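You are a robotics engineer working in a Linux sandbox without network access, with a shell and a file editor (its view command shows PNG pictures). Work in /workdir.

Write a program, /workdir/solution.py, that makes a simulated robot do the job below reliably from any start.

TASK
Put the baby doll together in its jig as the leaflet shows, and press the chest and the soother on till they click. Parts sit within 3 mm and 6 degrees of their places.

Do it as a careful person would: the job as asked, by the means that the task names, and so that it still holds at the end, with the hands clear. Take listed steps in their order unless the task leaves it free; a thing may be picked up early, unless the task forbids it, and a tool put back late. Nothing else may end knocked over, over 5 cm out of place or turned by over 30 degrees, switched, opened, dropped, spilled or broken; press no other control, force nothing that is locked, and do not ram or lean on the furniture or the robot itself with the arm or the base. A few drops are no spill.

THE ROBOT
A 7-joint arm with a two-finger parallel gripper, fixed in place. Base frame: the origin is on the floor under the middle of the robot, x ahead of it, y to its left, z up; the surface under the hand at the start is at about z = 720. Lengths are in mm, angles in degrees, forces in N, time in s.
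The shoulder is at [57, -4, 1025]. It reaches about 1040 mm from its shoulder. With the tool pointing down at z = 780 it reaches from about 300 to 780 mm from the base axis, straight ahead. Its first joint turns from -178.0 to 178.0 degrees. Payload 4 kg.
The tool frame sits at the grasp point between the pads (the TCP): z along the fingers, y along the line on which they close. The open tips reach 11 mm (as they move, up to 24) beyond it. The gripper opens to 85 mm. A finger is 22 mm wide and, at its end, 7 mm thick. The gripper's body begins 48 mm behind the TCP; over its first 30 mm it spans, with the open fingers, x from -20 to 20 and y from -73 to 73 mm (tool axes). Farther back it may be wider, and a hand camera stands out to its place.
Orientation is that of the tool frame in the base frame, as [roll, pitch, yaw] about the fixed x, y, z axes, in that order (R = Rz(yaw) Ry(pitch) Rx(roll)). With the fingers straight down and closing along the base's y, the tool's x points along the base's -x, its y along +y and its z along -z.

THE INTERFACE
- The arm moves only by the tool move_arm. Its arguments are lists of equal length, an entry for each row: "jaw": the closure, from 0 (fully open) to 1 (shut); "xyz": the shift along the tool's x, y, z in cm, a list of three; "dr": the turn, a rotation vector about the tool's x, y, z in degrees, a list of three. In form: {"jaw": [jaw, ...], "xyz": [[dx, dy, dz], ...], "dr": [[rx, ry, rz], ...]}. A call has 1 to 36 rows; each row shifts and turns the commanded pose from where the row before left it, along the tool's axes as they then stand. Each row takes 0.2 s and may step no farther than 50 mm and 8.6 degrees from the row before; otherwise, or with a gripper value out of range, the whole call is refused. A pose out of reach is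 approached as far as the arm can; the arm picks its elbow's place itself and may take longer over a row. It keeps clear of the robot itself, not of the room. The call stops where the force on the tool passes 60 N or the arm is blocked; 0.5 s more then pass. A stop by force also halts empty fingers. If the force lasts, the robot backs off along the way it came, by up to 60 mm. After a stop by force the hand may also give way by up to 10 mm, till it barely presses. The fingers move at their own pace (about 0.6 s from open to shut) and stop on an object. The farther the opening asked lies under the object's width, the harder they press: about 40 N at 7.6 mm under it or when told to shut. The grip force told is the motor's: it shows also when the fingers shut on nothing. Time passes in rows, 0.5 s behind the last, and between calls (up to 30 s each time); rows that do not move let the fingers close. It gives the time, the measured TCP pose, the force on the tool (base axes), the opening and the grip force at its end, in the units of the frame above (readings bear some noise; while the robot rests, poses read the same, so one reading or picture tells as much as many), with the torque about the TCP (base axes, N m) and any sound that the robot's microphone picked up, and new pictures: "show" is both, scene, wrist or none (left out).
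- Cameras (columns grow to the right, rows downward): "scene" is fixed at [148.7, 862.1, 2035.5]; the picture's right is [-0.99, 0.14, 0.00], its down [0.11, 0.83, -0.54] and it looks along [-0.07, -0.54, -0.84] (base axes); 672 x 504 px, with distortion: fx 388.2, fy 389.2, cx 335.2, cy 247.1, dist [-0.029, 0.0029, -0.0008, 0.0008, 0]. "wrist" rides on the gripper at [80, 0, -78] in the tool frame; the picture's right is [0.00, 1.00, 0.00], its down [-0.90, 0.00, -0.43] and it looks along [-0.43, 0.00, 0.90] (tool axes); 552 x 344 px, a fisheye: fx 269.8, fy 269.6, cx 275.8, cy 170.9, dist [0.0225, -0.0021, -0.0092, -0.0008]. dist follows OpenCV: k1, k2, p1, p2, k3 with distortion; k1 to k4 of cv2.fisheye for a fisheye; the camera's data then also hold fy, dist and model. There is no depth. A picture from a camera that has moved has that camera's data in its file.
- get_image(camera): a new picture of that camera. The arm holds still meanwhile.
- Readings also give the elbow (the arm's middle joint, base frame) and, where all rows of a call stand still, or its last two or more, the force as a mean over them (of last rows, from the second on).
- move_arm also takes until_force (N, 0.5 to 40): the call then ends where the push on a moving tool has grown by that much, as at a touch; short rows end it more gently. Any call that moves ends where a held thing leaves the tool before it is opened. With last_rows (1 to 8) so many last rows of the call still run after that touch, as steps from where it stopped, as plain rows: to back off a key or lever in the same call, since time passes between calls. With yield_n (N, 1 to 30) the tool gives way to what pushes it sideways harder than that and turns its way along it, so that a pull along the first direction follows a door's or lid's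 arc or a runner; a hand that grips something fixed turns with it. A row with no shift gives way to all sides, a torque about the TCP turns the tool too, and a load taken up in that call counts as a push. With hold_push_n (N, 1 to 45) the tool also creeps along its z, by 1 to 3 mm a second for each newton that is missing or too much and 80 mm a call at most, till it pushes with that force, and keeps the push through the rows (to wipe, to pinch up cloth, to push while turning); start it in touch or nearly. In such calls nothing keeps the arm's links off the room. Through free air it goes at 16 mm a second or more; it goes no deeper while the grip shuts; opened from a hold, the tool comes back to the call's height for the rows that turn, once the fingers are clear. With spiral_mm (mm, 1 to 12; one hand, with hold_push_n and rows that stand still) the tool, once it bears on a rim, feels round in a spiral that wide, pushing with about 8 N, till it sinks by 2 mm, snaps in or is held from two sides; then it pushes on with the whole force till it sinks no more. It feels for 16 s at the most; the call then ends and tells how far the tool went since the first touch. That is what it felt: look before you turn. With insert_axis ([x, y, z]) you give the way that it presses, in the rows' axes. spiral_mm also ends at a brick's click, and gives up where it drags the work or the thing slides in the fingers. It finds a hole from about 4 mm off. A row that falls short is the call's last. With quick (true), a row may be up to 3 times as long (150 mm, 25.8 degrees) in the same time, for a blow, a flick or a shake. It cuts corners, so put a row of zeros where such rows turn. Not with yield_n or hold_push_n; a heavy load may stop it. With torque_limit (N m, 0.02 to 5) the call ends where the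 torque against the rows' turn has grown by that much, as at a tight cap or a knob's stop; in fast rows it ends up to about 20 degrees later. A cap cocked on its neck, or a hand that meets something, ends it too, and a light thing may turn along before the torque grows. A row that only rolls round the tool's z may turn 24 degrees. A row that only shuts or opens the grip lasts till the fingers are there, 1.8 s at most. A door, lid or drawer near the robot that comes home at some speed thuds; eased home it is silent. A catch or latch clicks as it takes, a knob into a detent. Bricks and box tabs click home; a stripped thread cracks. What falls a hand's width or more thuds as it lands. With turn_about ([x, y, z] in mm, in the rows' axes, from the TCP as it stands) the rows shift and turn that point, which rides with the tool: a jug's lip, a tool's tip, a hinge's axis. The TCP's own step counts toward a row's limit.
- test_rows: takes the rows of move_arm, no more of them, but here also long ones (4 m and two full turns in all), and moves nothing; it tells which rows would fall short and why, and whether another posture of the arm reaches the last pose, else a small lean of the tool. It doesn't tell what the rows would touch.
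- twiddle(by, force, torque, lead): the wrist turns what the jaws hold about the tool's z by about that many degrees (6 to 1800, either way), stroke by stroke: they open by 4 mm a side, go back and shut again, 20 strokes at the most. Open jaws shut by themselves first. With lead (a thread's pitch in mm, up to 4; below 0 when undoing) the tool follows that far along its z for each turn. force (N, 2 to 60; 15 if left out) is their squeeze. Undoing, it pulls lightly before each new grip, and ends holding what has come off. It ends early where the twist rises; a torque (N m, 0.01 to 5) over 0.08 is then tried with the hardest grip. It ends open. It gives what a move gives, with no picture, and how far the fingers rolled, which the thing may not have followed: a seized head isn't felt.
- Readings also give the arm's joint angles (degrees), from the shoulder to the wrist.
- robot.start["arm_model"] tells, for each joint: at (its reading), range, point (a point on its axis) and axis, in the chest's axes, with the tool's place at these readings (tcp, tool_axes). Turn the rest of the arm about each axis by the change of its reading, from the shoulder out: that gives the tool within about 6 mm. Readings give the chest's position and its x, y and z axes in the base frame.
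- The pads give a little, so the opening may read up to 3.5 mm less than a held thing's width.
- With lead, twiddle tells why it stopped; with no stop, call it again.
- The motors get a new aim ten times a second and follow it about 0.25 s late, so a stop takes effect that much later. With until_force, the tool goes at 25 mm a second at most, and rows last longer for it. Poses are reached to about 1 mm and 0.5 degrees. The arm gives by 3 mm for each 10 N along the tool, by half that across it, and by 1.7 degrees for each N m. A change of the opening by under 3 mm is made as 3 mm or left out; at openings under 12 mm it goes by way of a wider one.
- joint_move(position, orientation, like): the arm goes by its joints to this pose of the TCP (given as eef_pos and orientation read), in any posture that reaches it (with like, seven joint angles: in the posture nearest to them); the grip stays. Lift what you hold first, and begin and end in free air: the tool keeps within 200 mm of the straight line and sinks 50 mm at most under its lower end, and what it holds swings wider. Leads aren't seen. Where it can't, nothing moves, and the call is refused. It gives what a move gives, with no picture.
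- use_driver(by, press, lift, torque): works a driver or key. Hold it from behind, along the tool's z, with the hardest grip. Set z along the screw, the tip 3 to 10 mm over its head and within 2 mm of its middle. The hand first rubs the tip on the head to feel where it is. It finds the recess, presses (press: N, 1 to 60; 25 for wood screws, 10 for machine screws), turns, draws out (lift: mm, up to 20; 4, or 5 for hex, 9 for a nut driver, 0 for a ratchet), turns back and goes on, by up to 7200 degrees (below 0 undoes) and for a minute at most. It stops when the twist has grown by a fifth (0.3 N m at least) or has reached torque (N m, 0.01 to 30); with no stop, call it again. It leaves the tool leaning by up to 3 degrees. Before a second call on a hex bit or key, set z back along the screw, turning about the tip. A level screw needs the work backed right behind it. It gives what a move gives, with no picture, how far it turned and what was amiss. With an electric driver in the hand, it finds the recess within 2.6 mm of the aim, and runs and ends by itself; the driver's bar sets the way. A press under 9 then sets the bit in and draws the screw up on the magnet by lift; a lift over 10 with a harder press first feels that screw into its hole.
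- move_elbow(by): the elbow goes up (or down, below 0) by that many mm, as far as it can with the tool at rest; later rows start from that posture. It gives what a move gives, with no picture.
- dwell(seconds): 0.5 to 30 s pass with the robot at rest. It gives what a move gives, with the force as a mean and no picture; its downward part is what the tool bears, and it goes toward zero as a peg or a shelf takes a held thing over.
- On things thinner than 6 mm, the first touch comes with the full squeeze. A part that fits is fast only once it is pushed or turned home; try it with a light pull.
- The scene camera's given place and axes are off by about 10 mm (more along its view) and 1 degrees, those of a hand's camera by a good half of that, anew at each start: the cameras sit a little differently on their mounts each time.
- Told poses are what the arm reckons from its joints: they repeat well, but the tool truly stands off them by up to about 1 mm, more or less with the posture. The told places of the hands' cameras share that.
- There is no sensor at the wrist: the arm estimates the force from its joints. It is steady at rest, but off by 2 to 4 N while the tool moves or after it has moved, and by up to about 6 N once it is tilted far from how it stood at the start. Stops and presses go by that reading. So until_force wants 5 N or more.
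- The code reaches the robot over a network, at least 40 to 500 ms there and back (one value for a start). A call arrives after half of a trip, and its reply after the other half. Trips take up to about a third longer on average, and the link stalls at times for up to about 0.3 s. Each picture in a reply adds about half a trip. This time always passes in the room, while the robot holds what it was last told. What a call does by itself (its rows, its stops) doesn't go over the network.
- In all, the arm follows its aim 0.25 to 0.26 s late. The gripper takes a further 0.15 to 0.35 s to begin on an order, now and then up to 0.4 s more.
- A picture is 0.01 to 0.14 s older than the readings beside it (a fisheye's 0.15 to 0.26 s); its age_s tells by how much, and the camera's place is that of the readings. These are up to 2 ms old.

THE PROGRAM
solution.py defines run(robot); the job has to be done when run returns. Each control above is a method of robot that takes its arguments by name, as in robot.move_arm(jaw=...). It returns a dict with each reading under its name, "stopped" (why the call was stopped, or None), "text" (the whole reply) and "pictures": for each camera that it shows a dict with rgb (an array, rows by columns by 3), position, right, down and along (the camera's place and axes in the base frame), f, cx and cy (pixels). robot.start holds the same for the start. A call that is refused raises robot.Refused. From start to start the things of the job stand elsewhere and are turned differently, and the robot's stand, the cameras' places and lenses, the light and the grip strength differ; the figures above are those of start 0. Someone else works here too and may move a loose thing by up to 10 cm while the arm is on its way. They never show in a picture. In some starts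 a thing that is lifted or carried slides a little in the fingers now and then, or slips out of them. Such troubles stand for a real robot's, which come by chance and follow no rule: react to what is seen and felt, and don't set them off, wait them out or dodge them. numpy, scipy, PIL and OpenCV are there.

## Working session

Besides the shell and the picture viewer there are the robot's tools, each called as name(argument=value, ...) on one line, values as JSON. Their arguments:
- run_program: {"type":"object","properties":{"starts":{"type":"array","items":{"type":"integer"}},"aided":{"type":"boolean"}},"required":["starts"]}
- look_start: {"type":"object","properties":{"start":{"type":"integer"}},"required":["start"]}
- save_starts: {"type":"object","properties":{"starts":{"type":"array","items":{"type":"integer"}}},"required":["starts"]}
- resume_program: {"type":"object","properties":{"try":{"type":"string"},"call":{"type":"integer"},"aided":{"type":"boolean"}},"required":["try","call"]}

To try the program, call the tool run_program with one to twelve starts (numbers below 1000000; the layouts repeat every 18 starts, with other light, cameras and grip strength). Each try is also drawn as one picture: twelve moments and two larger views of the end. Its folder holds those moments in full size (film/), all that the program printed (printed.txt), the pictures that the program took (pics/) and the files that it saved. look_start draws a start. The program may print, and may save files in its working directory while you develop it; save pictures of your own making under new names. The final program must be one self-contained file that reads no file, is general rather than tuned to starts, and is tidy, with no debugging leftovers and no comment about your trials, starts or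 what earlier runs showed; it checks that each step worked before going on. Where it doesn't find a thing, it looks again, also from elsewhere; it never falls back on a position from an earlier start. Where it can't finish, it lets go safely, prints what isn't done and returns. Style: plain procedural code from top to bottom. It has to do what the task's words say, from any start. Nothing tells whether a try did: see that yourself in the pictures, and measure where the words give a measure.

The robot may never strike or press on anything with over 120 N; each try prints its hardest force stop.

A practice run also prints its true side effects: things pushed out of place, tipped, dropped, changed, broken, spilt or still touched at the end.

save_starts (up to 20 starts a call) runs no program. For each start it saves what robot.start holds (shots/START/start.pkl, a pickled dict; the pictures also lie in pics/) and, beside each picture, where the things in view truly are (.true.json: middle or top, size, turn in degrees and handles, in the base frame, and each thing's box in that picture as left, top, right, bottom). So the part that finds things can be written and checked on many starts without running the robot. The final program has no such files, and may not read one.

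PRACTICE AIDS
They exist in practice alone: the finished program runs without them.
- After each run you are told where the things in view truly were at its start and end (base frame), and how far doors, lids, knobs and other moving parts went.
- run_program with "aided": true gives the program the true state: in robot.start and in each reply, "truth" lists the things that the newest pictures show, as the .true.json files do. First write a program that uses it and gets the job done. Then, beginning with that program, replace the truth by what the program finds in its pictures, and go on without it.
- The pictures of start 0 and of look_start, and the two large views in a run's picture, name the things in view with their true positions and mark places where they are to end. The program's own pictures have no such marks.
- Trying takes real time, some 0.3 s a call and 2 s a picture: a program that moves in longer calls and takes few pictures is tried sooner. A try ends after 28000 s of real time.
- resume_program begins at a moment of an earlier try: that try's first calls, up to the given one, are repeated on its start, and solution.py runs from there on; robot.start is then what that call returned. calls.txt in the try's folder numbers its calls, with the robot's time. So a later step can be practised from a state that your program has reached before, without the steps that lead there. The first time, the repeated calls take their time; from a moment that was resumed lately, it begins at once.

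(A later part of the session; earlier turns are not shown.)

View /workdir/v.png

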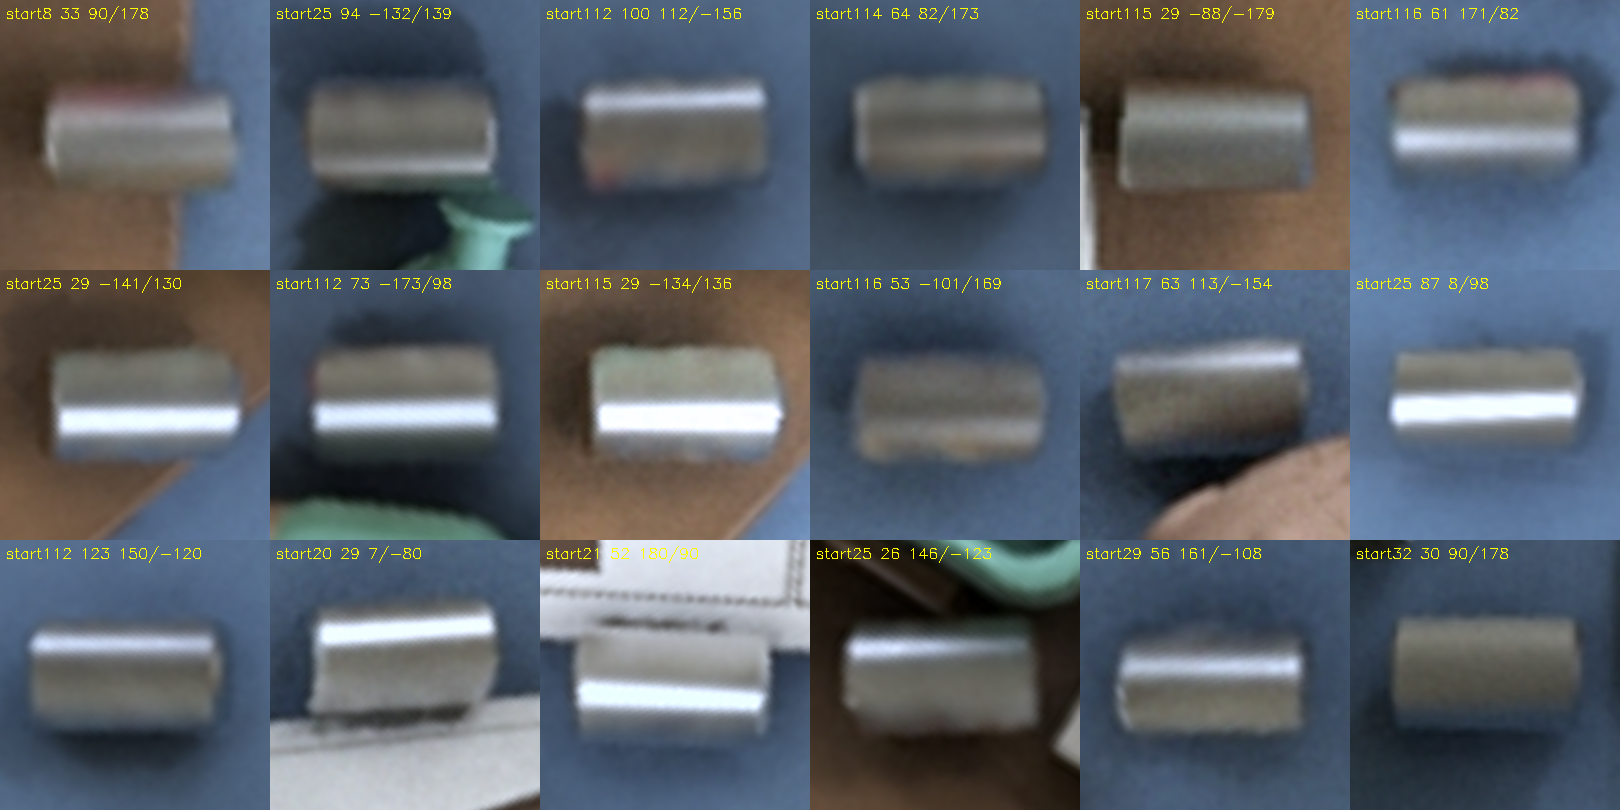

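```bash
cd /workdir; ls; ls src dev runs; wc -l src/*.py; cat dev/build.sh
```

```text
__pycache__
dev
pics
runs
shots
solution.py
src
src_old
start0
v.png
v1.png
dev:
arm.pkl
back.pkl
base.py
build.sh
cf.py
chest.pkl
d1.py
d2.py
d3.py
d4.py
d5.py
d6.py
d7.py
d8.py
d9.py
drop.py
drop2.py
e1.py
e2.py
e3.py
e4.py
e5.py
e6.py
f1.py
f2.py
f3.py
ff.py
fh.py
fj.py
fp.py
fq.py
g1.py
geo.py
h1.py
h10.py
h11.py
h12.py
h13.py
h14.py
h15.py
h16.py
h17.py
h18.py
h19.py
h2.py
h20.py
h21.py
h22.py
h3.py
h4.py
h5.py
h6.py
h7.py
h8.py
h9.py
head.pkl
jig0.pkl
jig1.pkl
kin.py
leg.pkl
lg.py
m1.py
m2.py
m3.py
ov.py
pv.py
r1.py
rec.py
seed.py
sm.sh
sol.py
t1.py
t2.py
t3.py
t4.py
t5.py
t6.py
t7.py
t8.py
t9.py
tr.sh
trace.py
view.py

runs:
002_start1
003_start0
004_start0
005_start0
005_start15
006_start0
007_start0
007_start17
007_start9
008_start0
009_start18
010_start0
010_start3
011_start3
012_start19
012_start20
012_start21
012_start22
012_start23
012_start24
012_start25
012_start26
012_start27
013_start28
013_start29
013_start30
013_start31
013_start32
013_start33
013_start34
013_start35
013_start36
014_start0
014_start14
015_start1
015_start11
015_start14
015_start16
015_start17
015_start4
016_start1
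016_start10
016_start12
016_start13
016_start17
016_start2
016_start3
016_start5
016_start6
016_start7
016_start8
016_start9
017_start1
017_start15
017_start19
018_start15
018_start21
018_start23
018_start25
019_start100
019_start101
019_start102
019_start103
019_start104
019_start105
019_start106
019_start107
019_start108
019_start109
019_start110
019_start111
020_start112
020_start113
020_start114
020_start115
020_start116
020_start117
020_start21
020_start25
021_start112
021_start113
021_start114
021_start115
021_start116
021_start117
021_start21
021_start25
022_start112
022_start113
022_start114
022_start115
022_start116
022_start117
022_start20
022_start21
022_start25
022_start29
022_start32
022_start35

src:
1_shapes.py
2_vision.py
3_motion.py
4_space.py
5_looking.py
6_finding.py
7_planning.py
8_handling.py
9_run.py
  265 src/1_shapes.py
  298 src/2_vision.py
  247 src/3_motion.py
  115 src/4_space.py
  130 src/5_looking.py
  255 src/6_finding.py
  283 src/7_planning.py
  238 src/8_handling.py
  173 src/9_run.py
 2004 total
#!/bin/bash
# usage: build.sh [extra dev files...]
cd /workdir; cat src/*.py > dev/sol.py; cat src/*.py "$@" > solution.py; python3 -m py_compile solution.py && wc -l solution.py
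```

```bash
cd /workdir; cat src/1_shapes.py src/2_vision.py
```

```text
"""Put the baby doll together in its jig, in the order of the leaflet.

The parts and the jig are described as sets of convex, coloured pieces. Their
outlines are fitted to the edges in the wrist camera's pictures, on the table,
in the fingers and in the doll. Lengths are in mm, angles in degrees.

The jig's frame lies on the table under the middle pad: x runs to the doll's
feet, y to its left, z up. Each part's frame is parallel to it once in place.
"""
import re
from functools import lru_cache
from itertools import product
from types import SimpleNamespace

import cv2
import numpy as np
from scipy.spatial import ConvexHull, cKDTree
from scipy.spatial.transform import Rotation

world = SimpleNamespace()


# ---------------------------------------------------------------- geometry

X_AXIS, Y_AXIS, Z_AXIS = np.eye(3)


def unit(v):
    v = np.asarray(v, float)
    return v / np.maximum(np.linalg.norm(v, axis=-1, keepdims=True), 1e-9)


def wrap(angle):
    return (angle + 180) % 360 - 180


def frame(position=(0, 0, 0), turn=(0, 0, 0)):
    """A 4 x 4 pose from a position and a rotation vector."""
    pose = np.eye(4)
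    pose[:3, :3] = cv2.Rodrigues(np.radians(np.asarray(turn, float)))[0]
    pose[:3, 3] = position
    return pose


def inverse(pose):
    back = np.eye(4)
    back[:3, :3] = pose[:3, :3].T
    back[:3, 3] = -pose[:3, 3] @ pose[:3, :3]
    return back


def apply(pose, points):
    return np.asarray(points, float) @ pose[:3, :3].T + pose[:3, 3]


def turn_of(pose):
    return Rotation.from_matrix(pose[:3, :3]).as_rotvec(degrees=True)


def shifted(pose, step):
    return frame(step) @ pose


def raised(pose, height):
    return shifted(pose, (0, 0, height))


def turned(pose, turn, pivot):
    return frame(pivot, turn) @ frame(-np.asarray(pivot)) @ pose


def turn_between(a, b):
    """The shortest turn that takes the direction a to the direction b."""
    axis = np.cross(a, b)
    return unit(axis) * np.degrees(np.arctan2(np.linalg.norm(axis), np.dot(a, b)))


def angle_between(a, b):
    return float(np.degrees(np.arccos(np.clip(np.dot(a, b), -1, 1))))


# ------------------------------------------------------------------ shapes

def box(x0, x1, y0, y1, z0, z1):
    return np.array(list(product((x0, x1), (y0, y1), (z0, z1))), float)


def ball(centre, radii, count=200):
    k = np.arange(count) + 0.5
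    z, angle = 1 - 2 * k / count, k * np.pi * (3 - 5 ** 0.5)
    ring = np.sqrt(1 - z * z)
    return np.add(centre, np.c_[ring * np.cos(angle), ring * np.sin(angle), z] * radii)


def lathe(origin, axis, *profile):
    """Circles round an axis, each given as (distance along it, radius)."""
    axis = unit(axis)
    u = unit(np.cross(axis, (0.3, 0.5, 0.8)))
    angle = np.linspace(0, 2 * np.pi, 32, endpoint=False)
    circle = np.outer(np.cos(angle), u) + np.outer(np.sin(angle), np.cross(axis, u))
    return np.vstack([origin + axis * along + circle * radius for along, radius in profile])


def corner(*profile):
    """A rounded corner of the doll's trunk, given as (height, radius) pairs."""
    angle = np.radians(np.linspace(0, 90, 7))
    return np.vstack([np.c_[27.8 + r * np.cos(angle), 18.8 + r * np.sin(angle), np.full(7, z)]
                      for z, r in profile])


def left_and_right(points):
    return [points, points * (1, -1, 1)]


def all_corners(points):
    return left_and_right(points) + left_and_right(points * (-1, 1, 1))


def piece(colour, *clouds):
    """The convex hull of point clouds, with the planes that bound it."""
    points = np.vstack(clouds)
    hull = ConvexHull(points)
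    points = points[hull.vertices]
    planes = np.unique(hull.equations.round(4), axis=0)
    if len(planes) > 120:
        normals = np.vstack([ball((0, 0, 0), 1, 110), np.eye(3), -np.eye(3)])
        planes = np.c_[normals, -(points @ normals.T).max(0)]
    low, high = points.min(0), points.max(0)
    return SimpleNamespace(colour=colour, points=points, planes=planes, low=low, high=high, centre=(low + high) / 2,
                           radius=np.linalg.norm(points - (low + high) / 2, axis=1).max())


def pieces(colour, clouds):
    return [piece(colour, cloud) for cloud in clouds]


def peg(height, axis, colour):
    origin = np.array((0, 0, height))
    return [piece(colour, lathe(origin, axis, (0, 6.3), (2, 6.3))),
            piece(colour, lathe(origin, axis, (2, 4), (13, 4)))]


def jig_shape():
    return ([piece("wood", box(-111.3, 127.1, -85.2, 85.2, 0, 4.6)),
             piece("pad", box(-29.8, 29.8, -21.9, 21.9, 4.6, 11.9)),
             piece("pad", box(-91.7, -51.9, -15.9, 15.9, 4.6, 6.2))]
            + pieces("pad", left_and_right(box(-65.6, -8.2, 35.2, 77.6, 4.6, 18.5)))
            + pieces("pad", left_and_right(box(46.1, 121.5, 3.1, 41.8, 4.6, 15.5)))
            + pieces("fence", left_and_right(box(-1, 22, 30, 33, 4.6, 17)))
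            + pieces("fence", [box(39, 42, -20, 20, 4.6, 17), box(-42, -39, -20, 20, 4.6, 17)])
            + pieces("clamp", [box(-132, -111, -12, 12, 0, 7), box(127, 148, -12, 12, 0, 7)]))


def back_shape():
    walls = [box(-27.8, 27.8, 25.5, 28.8, 4, 11.5), box(-17.3, 27.8, 25.5, 28.8, 11.5, 19.7),
             box(-28.5, -26.2, 25.5, 28.8, 11.5, 19.7), box(-37.8, -34.5, 4.5, 18.8, 11.5, 19.7),
             box(-8.5, 3, 22.2, 24.5, 3, 24), box(-33.1, -30.9, 9.2, 16.7, 3, 24)]
    ends = [box(-37.8, -34.5, -18.8, 18.8, 4, 11.5), box(34.5, 37.8, -18.8, 18.8, 4, 11.5),
            box(34.5, 37.8, -9.5, 9.5, 11.5, 19.7), box(31.4, 33.6, -5, 5, 3, 24)]
    rings = [lathe(np.array((x, y, 0)), Z_AXIS, (10.3, r), (10.6, r))
             for x, y, r in ((-12.2, 0, 15.5), (15.2, 11.3, 10.5), (15.2, -11.3, 10.5))]
    return ([piece("green", *all_corners(corner((0.5, 6), (1.7, 8.8), (4.5, 10))))]
            + pieces("green", all_corners(corner((4, 10), (19, 10), (19.7, 9.4), (19.7, 6.7))))
            + pieces("green", [w for wall in walls for w in left_and_right(wall)] + ends)
            + pieces("ring", rings))


def chest_shape():
    lid = corner((0, 9.9), (11.6, 9.9), (13.4, 9.3), (14.8, 7.3), (15.6, 3.8))
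    collar = lathe(np.zeros(3), Z_AXIS, (15.5, 1), (15.8, 1)) * (9.3, 10.2, 1) + (-26.2, 10, 0)
    buttons = [lathe(np.array((x, 0, 0)), Z_AXIS, (15.5, 2.8), (16.5, 2.8)) for x in (-9.1, 4.9, 18.8)]
    return [piece("green", *all_corners(lid))] + pieces("cream", left_and_right(collar) + buttons)


def right_leg_shape():
    hip, cuff = np.array((20.8, -0.1, 12)), np.array((39.9, -9, 10.5))
    knee = ball((49.2, -13, 10), 10.1)
    return peg(12, X_AXIS, "green") + [
        piece("green", ball(hip, 12.2), lathe(cuff, cuff - hip, (0, 11.05))),
        piece("skin", knee, lathe(cuff, cuff - hip, (0, 10.8))),
        piece("skin", knee, ball((77.7, -8.8, 7.3), 7.1)),
        piece("cream", ball((77.2, -9, 7.7), 7.9), ball((80.3, -10.1, 23.4), 7.3))]


def right_arm_shape():
    return peg(9, -Y_AXIS, "green") + [
        piece("green", ball((0, -17.8, 9), 9.2), ball((0.9, -30.3, 8.7), 9.1)),
        piece("skin", ball((2, -39.4, 8), 8.2), ball((-31.4, -46, 5.6), 5.2)),
        piece("skin", ball((-32.4, -44.3, 7.3), (6.4, 7, 7.1)), ball((-29.9, -39, 8.6), 4.2),
              ball((-36, -40.4, 10.4), 2.8), ball((-36.3, -48.4, 10.7), 2.5))]


def head_shape():
    skull = np.vstack([ball((-44.2, 0, 26.7), (29.5, 26.4, 28.6), 700),
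                       ball((-43.5, 0, 35.3), (25, 22.5, 20.7), 400),
                       ball((-29, 0, 33.5), (18.7, 20.8, 20.5), 400)])
    skull[:, 2] = np.maximum(skull[:, 2], 0)
    neck = lathe(np.array((0, 0, 21.3)), -X_AXIS, (8.5, 9.2), (18, 10.8))
    bumps = (left_and_right(ball((-29.3, 9.7, 42), 10.6))
             + left_and_right(ball((-37.5, 26.5, 25.7), (6.8, 2.5, 4.4), 100))
             + [ball((-35.7, 0, 55.3), 3.2, 60)])
    lips = lathe(np.array((-25.5, 0, 0)), Z_AXIS, (54, 5), (54.9, 5), (55.5, 4.2))
    return peg(21.3, -X_AXIS, "skin") + pieces("skin", [skull, neck] + bumps) + [piece("lips", lips)]


def upright(colour, *profile):
    return piece(colour, lathe(np.zeros(3), Z_AXIS, *profile))


def mirrored(shape):
    return [piece(p.colour, p.points * (1, -1, 1)) for p in shape]


SHAPES = {
    "jig": jig_shape(),
    "back": back_shape(),
    "weight": [upright("steel", (25, 8), (26, 7)), upright("mirror", (0, 7), (1, 8), (25, 8))],
    "drum": [upright("red", (0, 12), (1, 12.9), (25, 12.9), (26, 12))],
    "right leg": right_leg_shape(),
    "left leg": mirrored(right_leg_shape()),
    "right arm": right_arm_shape(),
    "left arm": mirrored(right_arm_shape()),
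    "head": head_shape(),
    "chest": chest_shape(),
    "soother": [upright("pink", (0.2, 2.1), (4, 2.2)), upright("pink", (3.9, 5), (5.1, 6.9), (6.5, 7)),
                upright("pink", (6, 6), (15, 5.8), (16, 5))],
}
POINTS = {kind: np.vstack([p.points for p in shape]) for kind, shape in SHAPES.items()}
MIDDLE = {kind: (points.min(0) + points.max(0)) / 2 for kind, points in POINTS.items()}
RADIUS = {kind: np.linalg.norm(points - MIDDLE[kind], axis=1).max() for kind, points in POINTS.items()}
ROUND = ("weight", "drum", "soother")


def body(kind, pose):
    return SimpleNamespace(kind=kind, shape=SHAPES[kind], pose=pose, known=False, level=False, placed=False)


def middle(thing):
    return apply(thing.pose, MIDDLE[thing.kind])


def tilt_of(pose):
    return angle_between(pose[:3, 2], Z_AXIS)


def tip_reach(width):
    """How far the finger tips reach beyond the TCP at an opening."""
    return np.sqrt(57.5 ** 2 - (width / 2 - 5.5) ** 2) - 33.3


@lru_cache(maxsize=None)
def hand_shape(width):
    """The gripper and its camera in the tool's frame."""
    y, z = width / 2, tip_reach(width)
    finger = [box(-11, 11, y, y + 7.5, z - 37.5, z),
              np.vstack([box(-8.5, 8.5, y + 6, y + 13, z - 8, z - 7),
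                         box(-13.5, 13.5, y + 6, y + 26, z - 39, z - 38)]),
              np.vstack([box(-19.5, 19.5, y + 2, y + 38, z - 46, z - 38), box(-19.5, 19.5, 8, 73, -79, -62)])]
    housing = [box(-20, 20, -42, 42, -79, -48), lathe(np.zeros(3), -Z_AXIS, (78, 42), (260, 48)),
               box(40, 103, -25, 25, -120, -84)]
    return pieces("hand", [c for cloud in finger for c in left_and_right(cloud)] + housing)


# The fully open finger pads as they look from the camera.
OPEN_PADS = pieces("hand", left_and_right(box(-10.9, 8.5, 42.6, 49, -26, 11.7)))


# ---------------------------------------------------------------- pictures

# Hues as log(red / green), log(blue / green) and their spread, with the table's blue as reference.
HUES = {"table": (-0.235, 0.235, 0.09), "green": (-0.36, -0.05, 0.14), "skin": (0.18, -0.11, 0.11),
        "wood": (0.26, -0.27, 0.12), "pad": (0.0, -0.01, 0.08), "cream": (0.0, -0.01, 0.09),
        "steel": (0.0, 0.0, 0.13), "red": (0.85, -0.1, 0.3), "pink": (0.42, 0.16, 0.18), "lips": (0.48, 0.0, 0.17)}
PALETTE = ("table", "wood", "fence", "pad", "clamp", "green", "ring", "skin", "cream", "lips", "red", "pink",
           "mirror", "steel", "hand")
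UNFITTED = ("fence", "clamp", "hand")


def hue_of(rgb):
    log = np.log(np.maximum(rgb, 0) + 6)
    return log[..., 0] - log[..., 1], log[..., 2] - log[..., 1]


def likeness(hue, colour):
    a, b, spread = HUES[colour]
    return 1 / (1 + (((hue[0] - a) ** 2 + (hue[1] - b) ** 2) / (1.5 * spread ** 2)) ** 2)


def white_balance(rgb):
    """Gains for the channels that give the table, the bluest large surface, its reference hue."""
    hues = np.stack(hue_of(cv2.blur(rgb, (4, 4))[::4, ::4].astype(float)), -1).reshape(-1, 2)
    blueness = hues[:, 1] - hues[:, 0]
    centre = np.median(hues[blueness > np.percentile(blueness, 75)], axis=0)
    for _ in range(4):
        centre = np.median(hues[np.argsort(np.linalg.norm(hues - centre, axis=1))[:len(hues) // 4]], axis=0)
    red, blue = np.exp(HUES["table"][:2] - centre)
    return np.float32((red, 1, blue))


def tool_of(reply):
    pose = frame(reply["eef_pos"])
    pose[:3, :3] = Rotation.from_euler("xyz", reply["orientation"], degrees=True).as_matrix()
    return pose


def keep_picture(reply):
    picture = SimpleNamespace(image=reply["pictures"]["wrist"]["rgb"] * world.gains,
                              tool=tool_of(reply), width=reply["width"], clear=None, hand=None)
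    world.pictures = world.pictures[-29:] + [picture]
    return picture


def told_mount(reply):
    """The wrist camera's pose on the tool, as the robot tells it."""
    data = reply["pictures"]["wrist"]
    camera = frame(data["position"])
    camera[:3, :3] = Rotation.from_matrix(np.c_[data["right"], data["down"], data["along"]]).as_matrix()
    return inverse(tool_of(reply)) @ camera


def camera_of(picture):
    return picture.tool @ world.mount


def hand_in(picture):
    return SimpleNamespace(kind="hand", shape=hand_shape(round(picture.width))[:-2], pose=picture.tool)


def pixels(rays):
    """Where rays, given in the camera's axes, fall in the fisheye picture."""
    lens = world.lens
    side = np.hypot(rays[..., 0], rays[..., 1]) + 1e-9
    angle = np.arctan2(side, rays[..., 2])
    scale = angle * np.polyval([*lens["dist"][::-1], 1], np.minimum(angle, 1.3) ** 2) / side
    return np.stack([lens["f"] * rays[..., 0] * scale + lens["cx"],
                     lens["fy"] * rays[..., 1] * scale + lens["cy"]], -1).astype(np.float32)


def ray_of(picture, pixel):
    lens = world.lens
    flat = (np.asarray(pixel) - (lens["cx"], lens["cy"])) / (lens["f"], lens["fy"])
    angle = bent = np.linalg.norm(flat)
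    for _ in range(8):
        angle = bent / np.polyval([*lens["dist"][::-1], 1], angle ** 2)
    return camera_of(picture)[:3, :3] @ np.r_[unit(flat) * np.sin(angle), np.cos(angle)]


def project(picture, points):
    return pixels(apply(inverse(camera_of(picture)), points))


def in_view(uv, border=6):
    height, width = world.lens["rgb"].shape[:2]
    u, v = uv[..., 0], uv[..., 1]
    return ((u > border) & (u < width - border) & (v > border) & (v < height - border)
            & (np.hypot(u - width / 2, v - height / 2) < 0.52 * width - border))


def sample(image, uv, method=cv2.INTER_LINEAR):
    """Read an image at pixel positions that are laid out in any array."""
    flat = uv.reshape(-1, 2)
    table = np.resize(flat, (len(flat) // 1000 + 1, 1000, 2))
    values = cv2.remap(image, table, None, method)
    return values.reshape(-1, *image.shape[2:])[:len(flat)].reshape(*uv.shape[:-1], *image.shape[2:])


# ----------------------------------------------------- fitting of outlines

def depths(part, eye, rays):
    """How far rays from the eye go until they enter a piece; infinite where they miss it."""
    result = np.full(len(rays), np.inf)
    offset = part.centre - eye
    near = offset @ offset - (rays @ offset) ** 2 < part.radius ** 2
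    if near.any():
        slope = rays[near] @ part.planes[:, :3].T
        t = -(part.planes[:, :3] @ eye + part.planes[:, 3]) / np.where(slope == 0, 1e-9, slope)
        enter, leave = np.where(slope < 0, t, -np.inf).max(1), np.where(slope >= 0, t, np.inf).min(1)
        result[near] = np.where((enter < leave) & (enter > 0), enter, np.inf)
    return result


def rim(part, eye, spacing):
    """Points on a piece's outline as seen from the eye, with their outward normals."""
    offsets = part.points - eye
    ahead = unit(part.centre - eye)
    u = unit(np.cross(ahead, (0.3, 0.5, 0.8)))
    flat = np.c_[offsets @ u, offsets @ np.cross(ahead, u)] / np.maximum(offsets @ ahead, 1)[:, None]
    first = cv2.convexHull(flat.astype(np.float32), returnPoints=False)[:, 0]
    second = np.roll(first, -1)
    ends = np.r_[0, np.cumsum(np.linalg.norm(flat[second] - flat[first], axis=1))] * world.lens["f"]
    along = np.arange(spacing / 2, min(ends[-1], 4000), spacing)
    k = np.searchsorted(ends, along) - 1
    a, b = offsets[first[k]], offsets[second[k]]
    share = ((along - ends[k]) / (ends[k + 1] - ends[k]))[:, None]
    normals = unit(np.cross(a, b))
    return eye + a + (b - a) * share, -normals * np.sign(normals @ ahead)[:, None]


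def outline(thing, picture, others, spacing):
    """The visible outline of a body: points, normals and the colour inside."""
    camera = camera_of(picture)
    eye = camera[:3, 3]
    own_eye = apply(inverse(thing.pose), eye)
    seen = [p for p in thing.shape if p.colour not in UNFITTED]
    rims = [rim(p, own_eye, spacing) for p in seen]
    owner = np.concatenate([np.full(len(r[0]), id(p)) for p, r in zip(seen, rims)])
    colours = np.concatenate([np.full(len(r[0]), p.colour, "U8") for p, r in zip(seen, rims)])
    points = apply(thing.pose, np.vstack([r[0] for r in rims]))
    normals = np.vstack([r[1] for r in rims]) @ thing.pose[:3, :3].T
    distance = np.linalg.norm(points - eye, axis=1)
    rays = (points - eye) / distance[:, None]
    keep = in_view(pixels(rays @ camera[:3, :3]))
    for other in [thing, hand_in(picture)] + [o for o in others if o is not thing]:
        local_eye = apply(inverse(other.pose), eye)
        for margin in (0.3, 2.5) if other is thing else (-1, 2.5):
            k = np.flatnonzero(keep)
            local = (rays[k] + normals[k] * margin / world.lens["f"]) @ other.pose[:3, :3]
            for part in other.shape:
                depth = depths(part, local_eye, local)
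                hit = np.flatnonzero(np.isfinite(depth))
                j = k[hit]
                hidden = (depth[hit] < distance[j] - 0.3) | (colours[j] == part.colour)
                keep[j[hidden & ((owner[j] != id(part)) | (other is not thing))]] = False
    return points[keep], normals[keep], colours[keep]


def profiles(picture, points, normals, steps):
    """The picture's colours across an outline, at steps given in pixels."""
    camera = camera_of(picture)
    rays = unit(points - camera[:3, 3])[:, None] + normals[:, None] * steps[:, None] / world.lens["f"]
    return sample(picture.image, pixels(rays @ camera[:3, :3]), cv2.INTER_CUBIC)


def boundary(profile, colours, inner, outer):
    """How much the colours at inner and outer steps look like a piece's boundary, from 0 to 1."""
    result = np.zeros(profile[:, inner, 0].shape)
    for colour in set(colours):
        rows = profile[colours == colour]
        if colour == "mirror":
            value = 0.5
        elif colour == "ring":
            value = np.clip(4 * (rows[:, inner, 1] / (rows[:, outer, 1] + 5) - 1), 0, 1)
        else:
            like = likeness(hue_of(rows), colour)
            value = like[:, inner] * (1 - (0.6 if colour == "steel" else 0.9) * like[:, outer])
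        result[colours == colour] = value
    return result


def find_edges(picture, points, normals, colours, span):
    """For each outline point, how many pixels further out the picture has its edge (NaN: nowhere)."""
    if not len(points):
        return np.zeros(0)
    steps = np.arange(-span - 3, span + 3.1, 0.5)
    profile = profiles(picture, points, normals, steps)
    change = profile[:, 2:] - profile[:, :-2]
    grey = change.mean(-1, keepdims=True)
    slope = cv2.blur(np.sqrt(grey[..., 0] ** 2 + 4 * ((change - grey) ** 2).mean(-1)), (3, 1))
    before, peak, after = slope[:, 3:-5], slope[:, 4:-4], slope[:, 5:-3]
    gate = boundary(profile, colours, slice(2, -8), slice(9, -1))
    gate[(peak < before) | (peak <= after) | (peak < 4) | (gate < 0.2)] = 0
    steps = steps[5:-5]
    best = np.arange(len(points)), (np.minimum(peak, 25) * gate / (1 + (steps / span) ** 2)).argmax(1)
    bend = np.minimum(before[best] - 2 * peak[best] + after[best], -1e-6)
    return np.where(gate[best] > 0, steps[best[1]] + 0.25 * (before[best] - after[best]) / bend, np.nan)


def robust_step(rates, gaps, span, stiffness, drift):
    """The change of parameters that closes the gaps, against a spring that is stretched by drift."""
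    found = np.isfinite(gaps)
    rates, gaps = rates[found], gaps[found]
    step = np.zeros(len(drift))
    for scale in (span, span / 2, span / 4, span / 5, span / 5):
        weighted = rates.T / (1 + ((gaps - rates @ step) / scale) ** 2)
        step = np.linalg.solve(weighted @ rates + stiffness, weighted @ gaps - stiffness @ drift)
    return step


def edge_rates(points, normals, eye, pivot):
    """Pixels by which outline points move per mm of shift and per degree of turn about the pivot."""
    scale = world.lens["f"] / np.linalg.norm(points - eye, axis=1)[:, None]
    return np.c_[normals, np.radians(np.cross(points - pivot, normals))] * scale


def fit(thing, pictures, slack, others=(), spans=(7, 4, 2.5, 2), axes=np.eye(3), spacing=2.0):
    """Move a body onto its edges in the pictures; gives the share of its outline that matches.

    slack tells how far it is likely to be off: three shifts and three turns along the given axes.
    """
    basis = np.kron(np.eye(2), axes)
    stiffness = basis @ np.diag(1 / np.square(slack)) @ basis.T
    drift = np.zeros(6)
    for span in spans:
        pivot, rates, gaps = middle(thing), [], []
        for picture in pictures:
            points, normals, colours = outline(thing, picture, others, spacing)
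            gaps.append(find_edges(picture, points, normals, colours, span))
            rates.append(edge_rates(points, normals, camera_of(picture)[:3, 3], pivot))
        rates, gaps = np.vstack(rates), np.concatenate(gaps)
        step = robust_step(rates, gaps, span, stiffness, drift)
        thing.pose = shifted(turned(thing.pose, step[3:], pivot), step[:3])
        drift += step
    return np.sum(abs(gaps - rates @ step) < 1.0) / max(len(gaps), 12)


def finger_edges(picture):
    """Outline points on the inner sides and the ends of the fully open finger pads."""
    rims = [rim(pad, world.mount[:3, 3], 2.0) for pad in OPEN_PADS]
    points, normals = (np.vstack(arrays) for arrays in zip(*rims))
    keep = (points[:, 2] > -14) & (abs(points[:, 1]) < np.where(points[:, 2] > 11.5, 48, 43)) & (picture.width > 84)
    return apply(picture.tool, points[keep]), normals[keep] @ picture.tool[:3, :3].T, np.full(keep.sum(), "steel")


def calibrate(pictures, spans):
    """Fit the jig's pose and the camera's true seat on the tool to the edges of jig and fingers."""
    stiffness = np.diag(1 / np.square([50, 50, 20, 0.002, 0.002, 20, 6, 6, 6, 1, 1, 1]))
    drift = np.zeros(12)
    for span in spans:
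        pivot, rates, gaps = middle(world.jig), [], []
        for picture in pictures:
            eye, to_tool = camera_of(picture)[:3, 3], np.kron(np.eye(2), picture.tool[:3, :3])
            for on_jig, (points, normals, colours) in enumerate((finger_edges(picture),
                                                                 outline(world.jig, picture, everything(), 4.0))):
                gaps.append(find_edges(picture, points, normals, colours, span if on_jig else 2 * span))
                rates.append(np.c_[on_jig * edge_rates(points, normals, eye, pivot),
                                   -edge_rates(points, normals, eye, eye) @ to_tool])
        rates, gaps = np.vstack(rates), np.concatenate(gaps)
        step = robust_step(rates, gaps, span, stiffness, drift)
        world.jig.pose = shifted(turned(world.jig.pose, step[3:6], pivot), step[:3])
        world.mount = shifted(turned(world.mount, step[9:], world.mount[:3, 3]), step[6:9])
        drift += step
    return np.sum(abs(gaps - rates @ step) < 1.0) / max(len(gaps), 100)


def stencil(picture, things, margin=0):
    """For each pixel the colour's index in PALETTE of the body that it shows; 0 where there is none."""
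    camera = camera_of(picture)
    drawn = []
    for thing in things:
        eye = apply(inverse(thing.pose), camera[:3, 3])
        for part in thing.shape:
            points = apply(thing.pose, rim(part, eye, 4.0)[0])
            if len(points) > 2:
                drawn.append((points[:, 2].max(), PALETTE.index(part.colour), project(picture, points)))
    mask = np.zeros(picture.image.shape[:2], np.uint8)
    for _, index, uv in sorted(drawn, key=lambda d: d[0]):
        cv2.fillPoly(mask, [np.round(uv * 8).astype(np.int32)], index, shift=3)
    return cv2.dilate(mask, np.ones((2 * margin + 1,) * 2, np.uint8))


def hidden_by_hand(picture):
    if picture.hand is None:
        picture.hand = stencil(picture, [hand_in(picture)], 4) > 0
    return picture.hand


def shares(picture):
    """For each colour, how likely each pixel is to show it."""
    hue = hue_of(cv2.GaussianBlur(picture.image, (0, 0), 0.7))
    likes = {colour: likeness(hue, colour) for colour in ("table", "green", "skin", "wood", "pad", "red", "pink")}
    total = sum(like ** 2 for like in likes.values()) + 0.03
    share = {colour: np.float32(like ** 2 / total) for colour, like in likes.items()}
    return {**share, **{colour: np.float32(likeness(hue, colour)) for colour in ("steel", "lips")}}
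```

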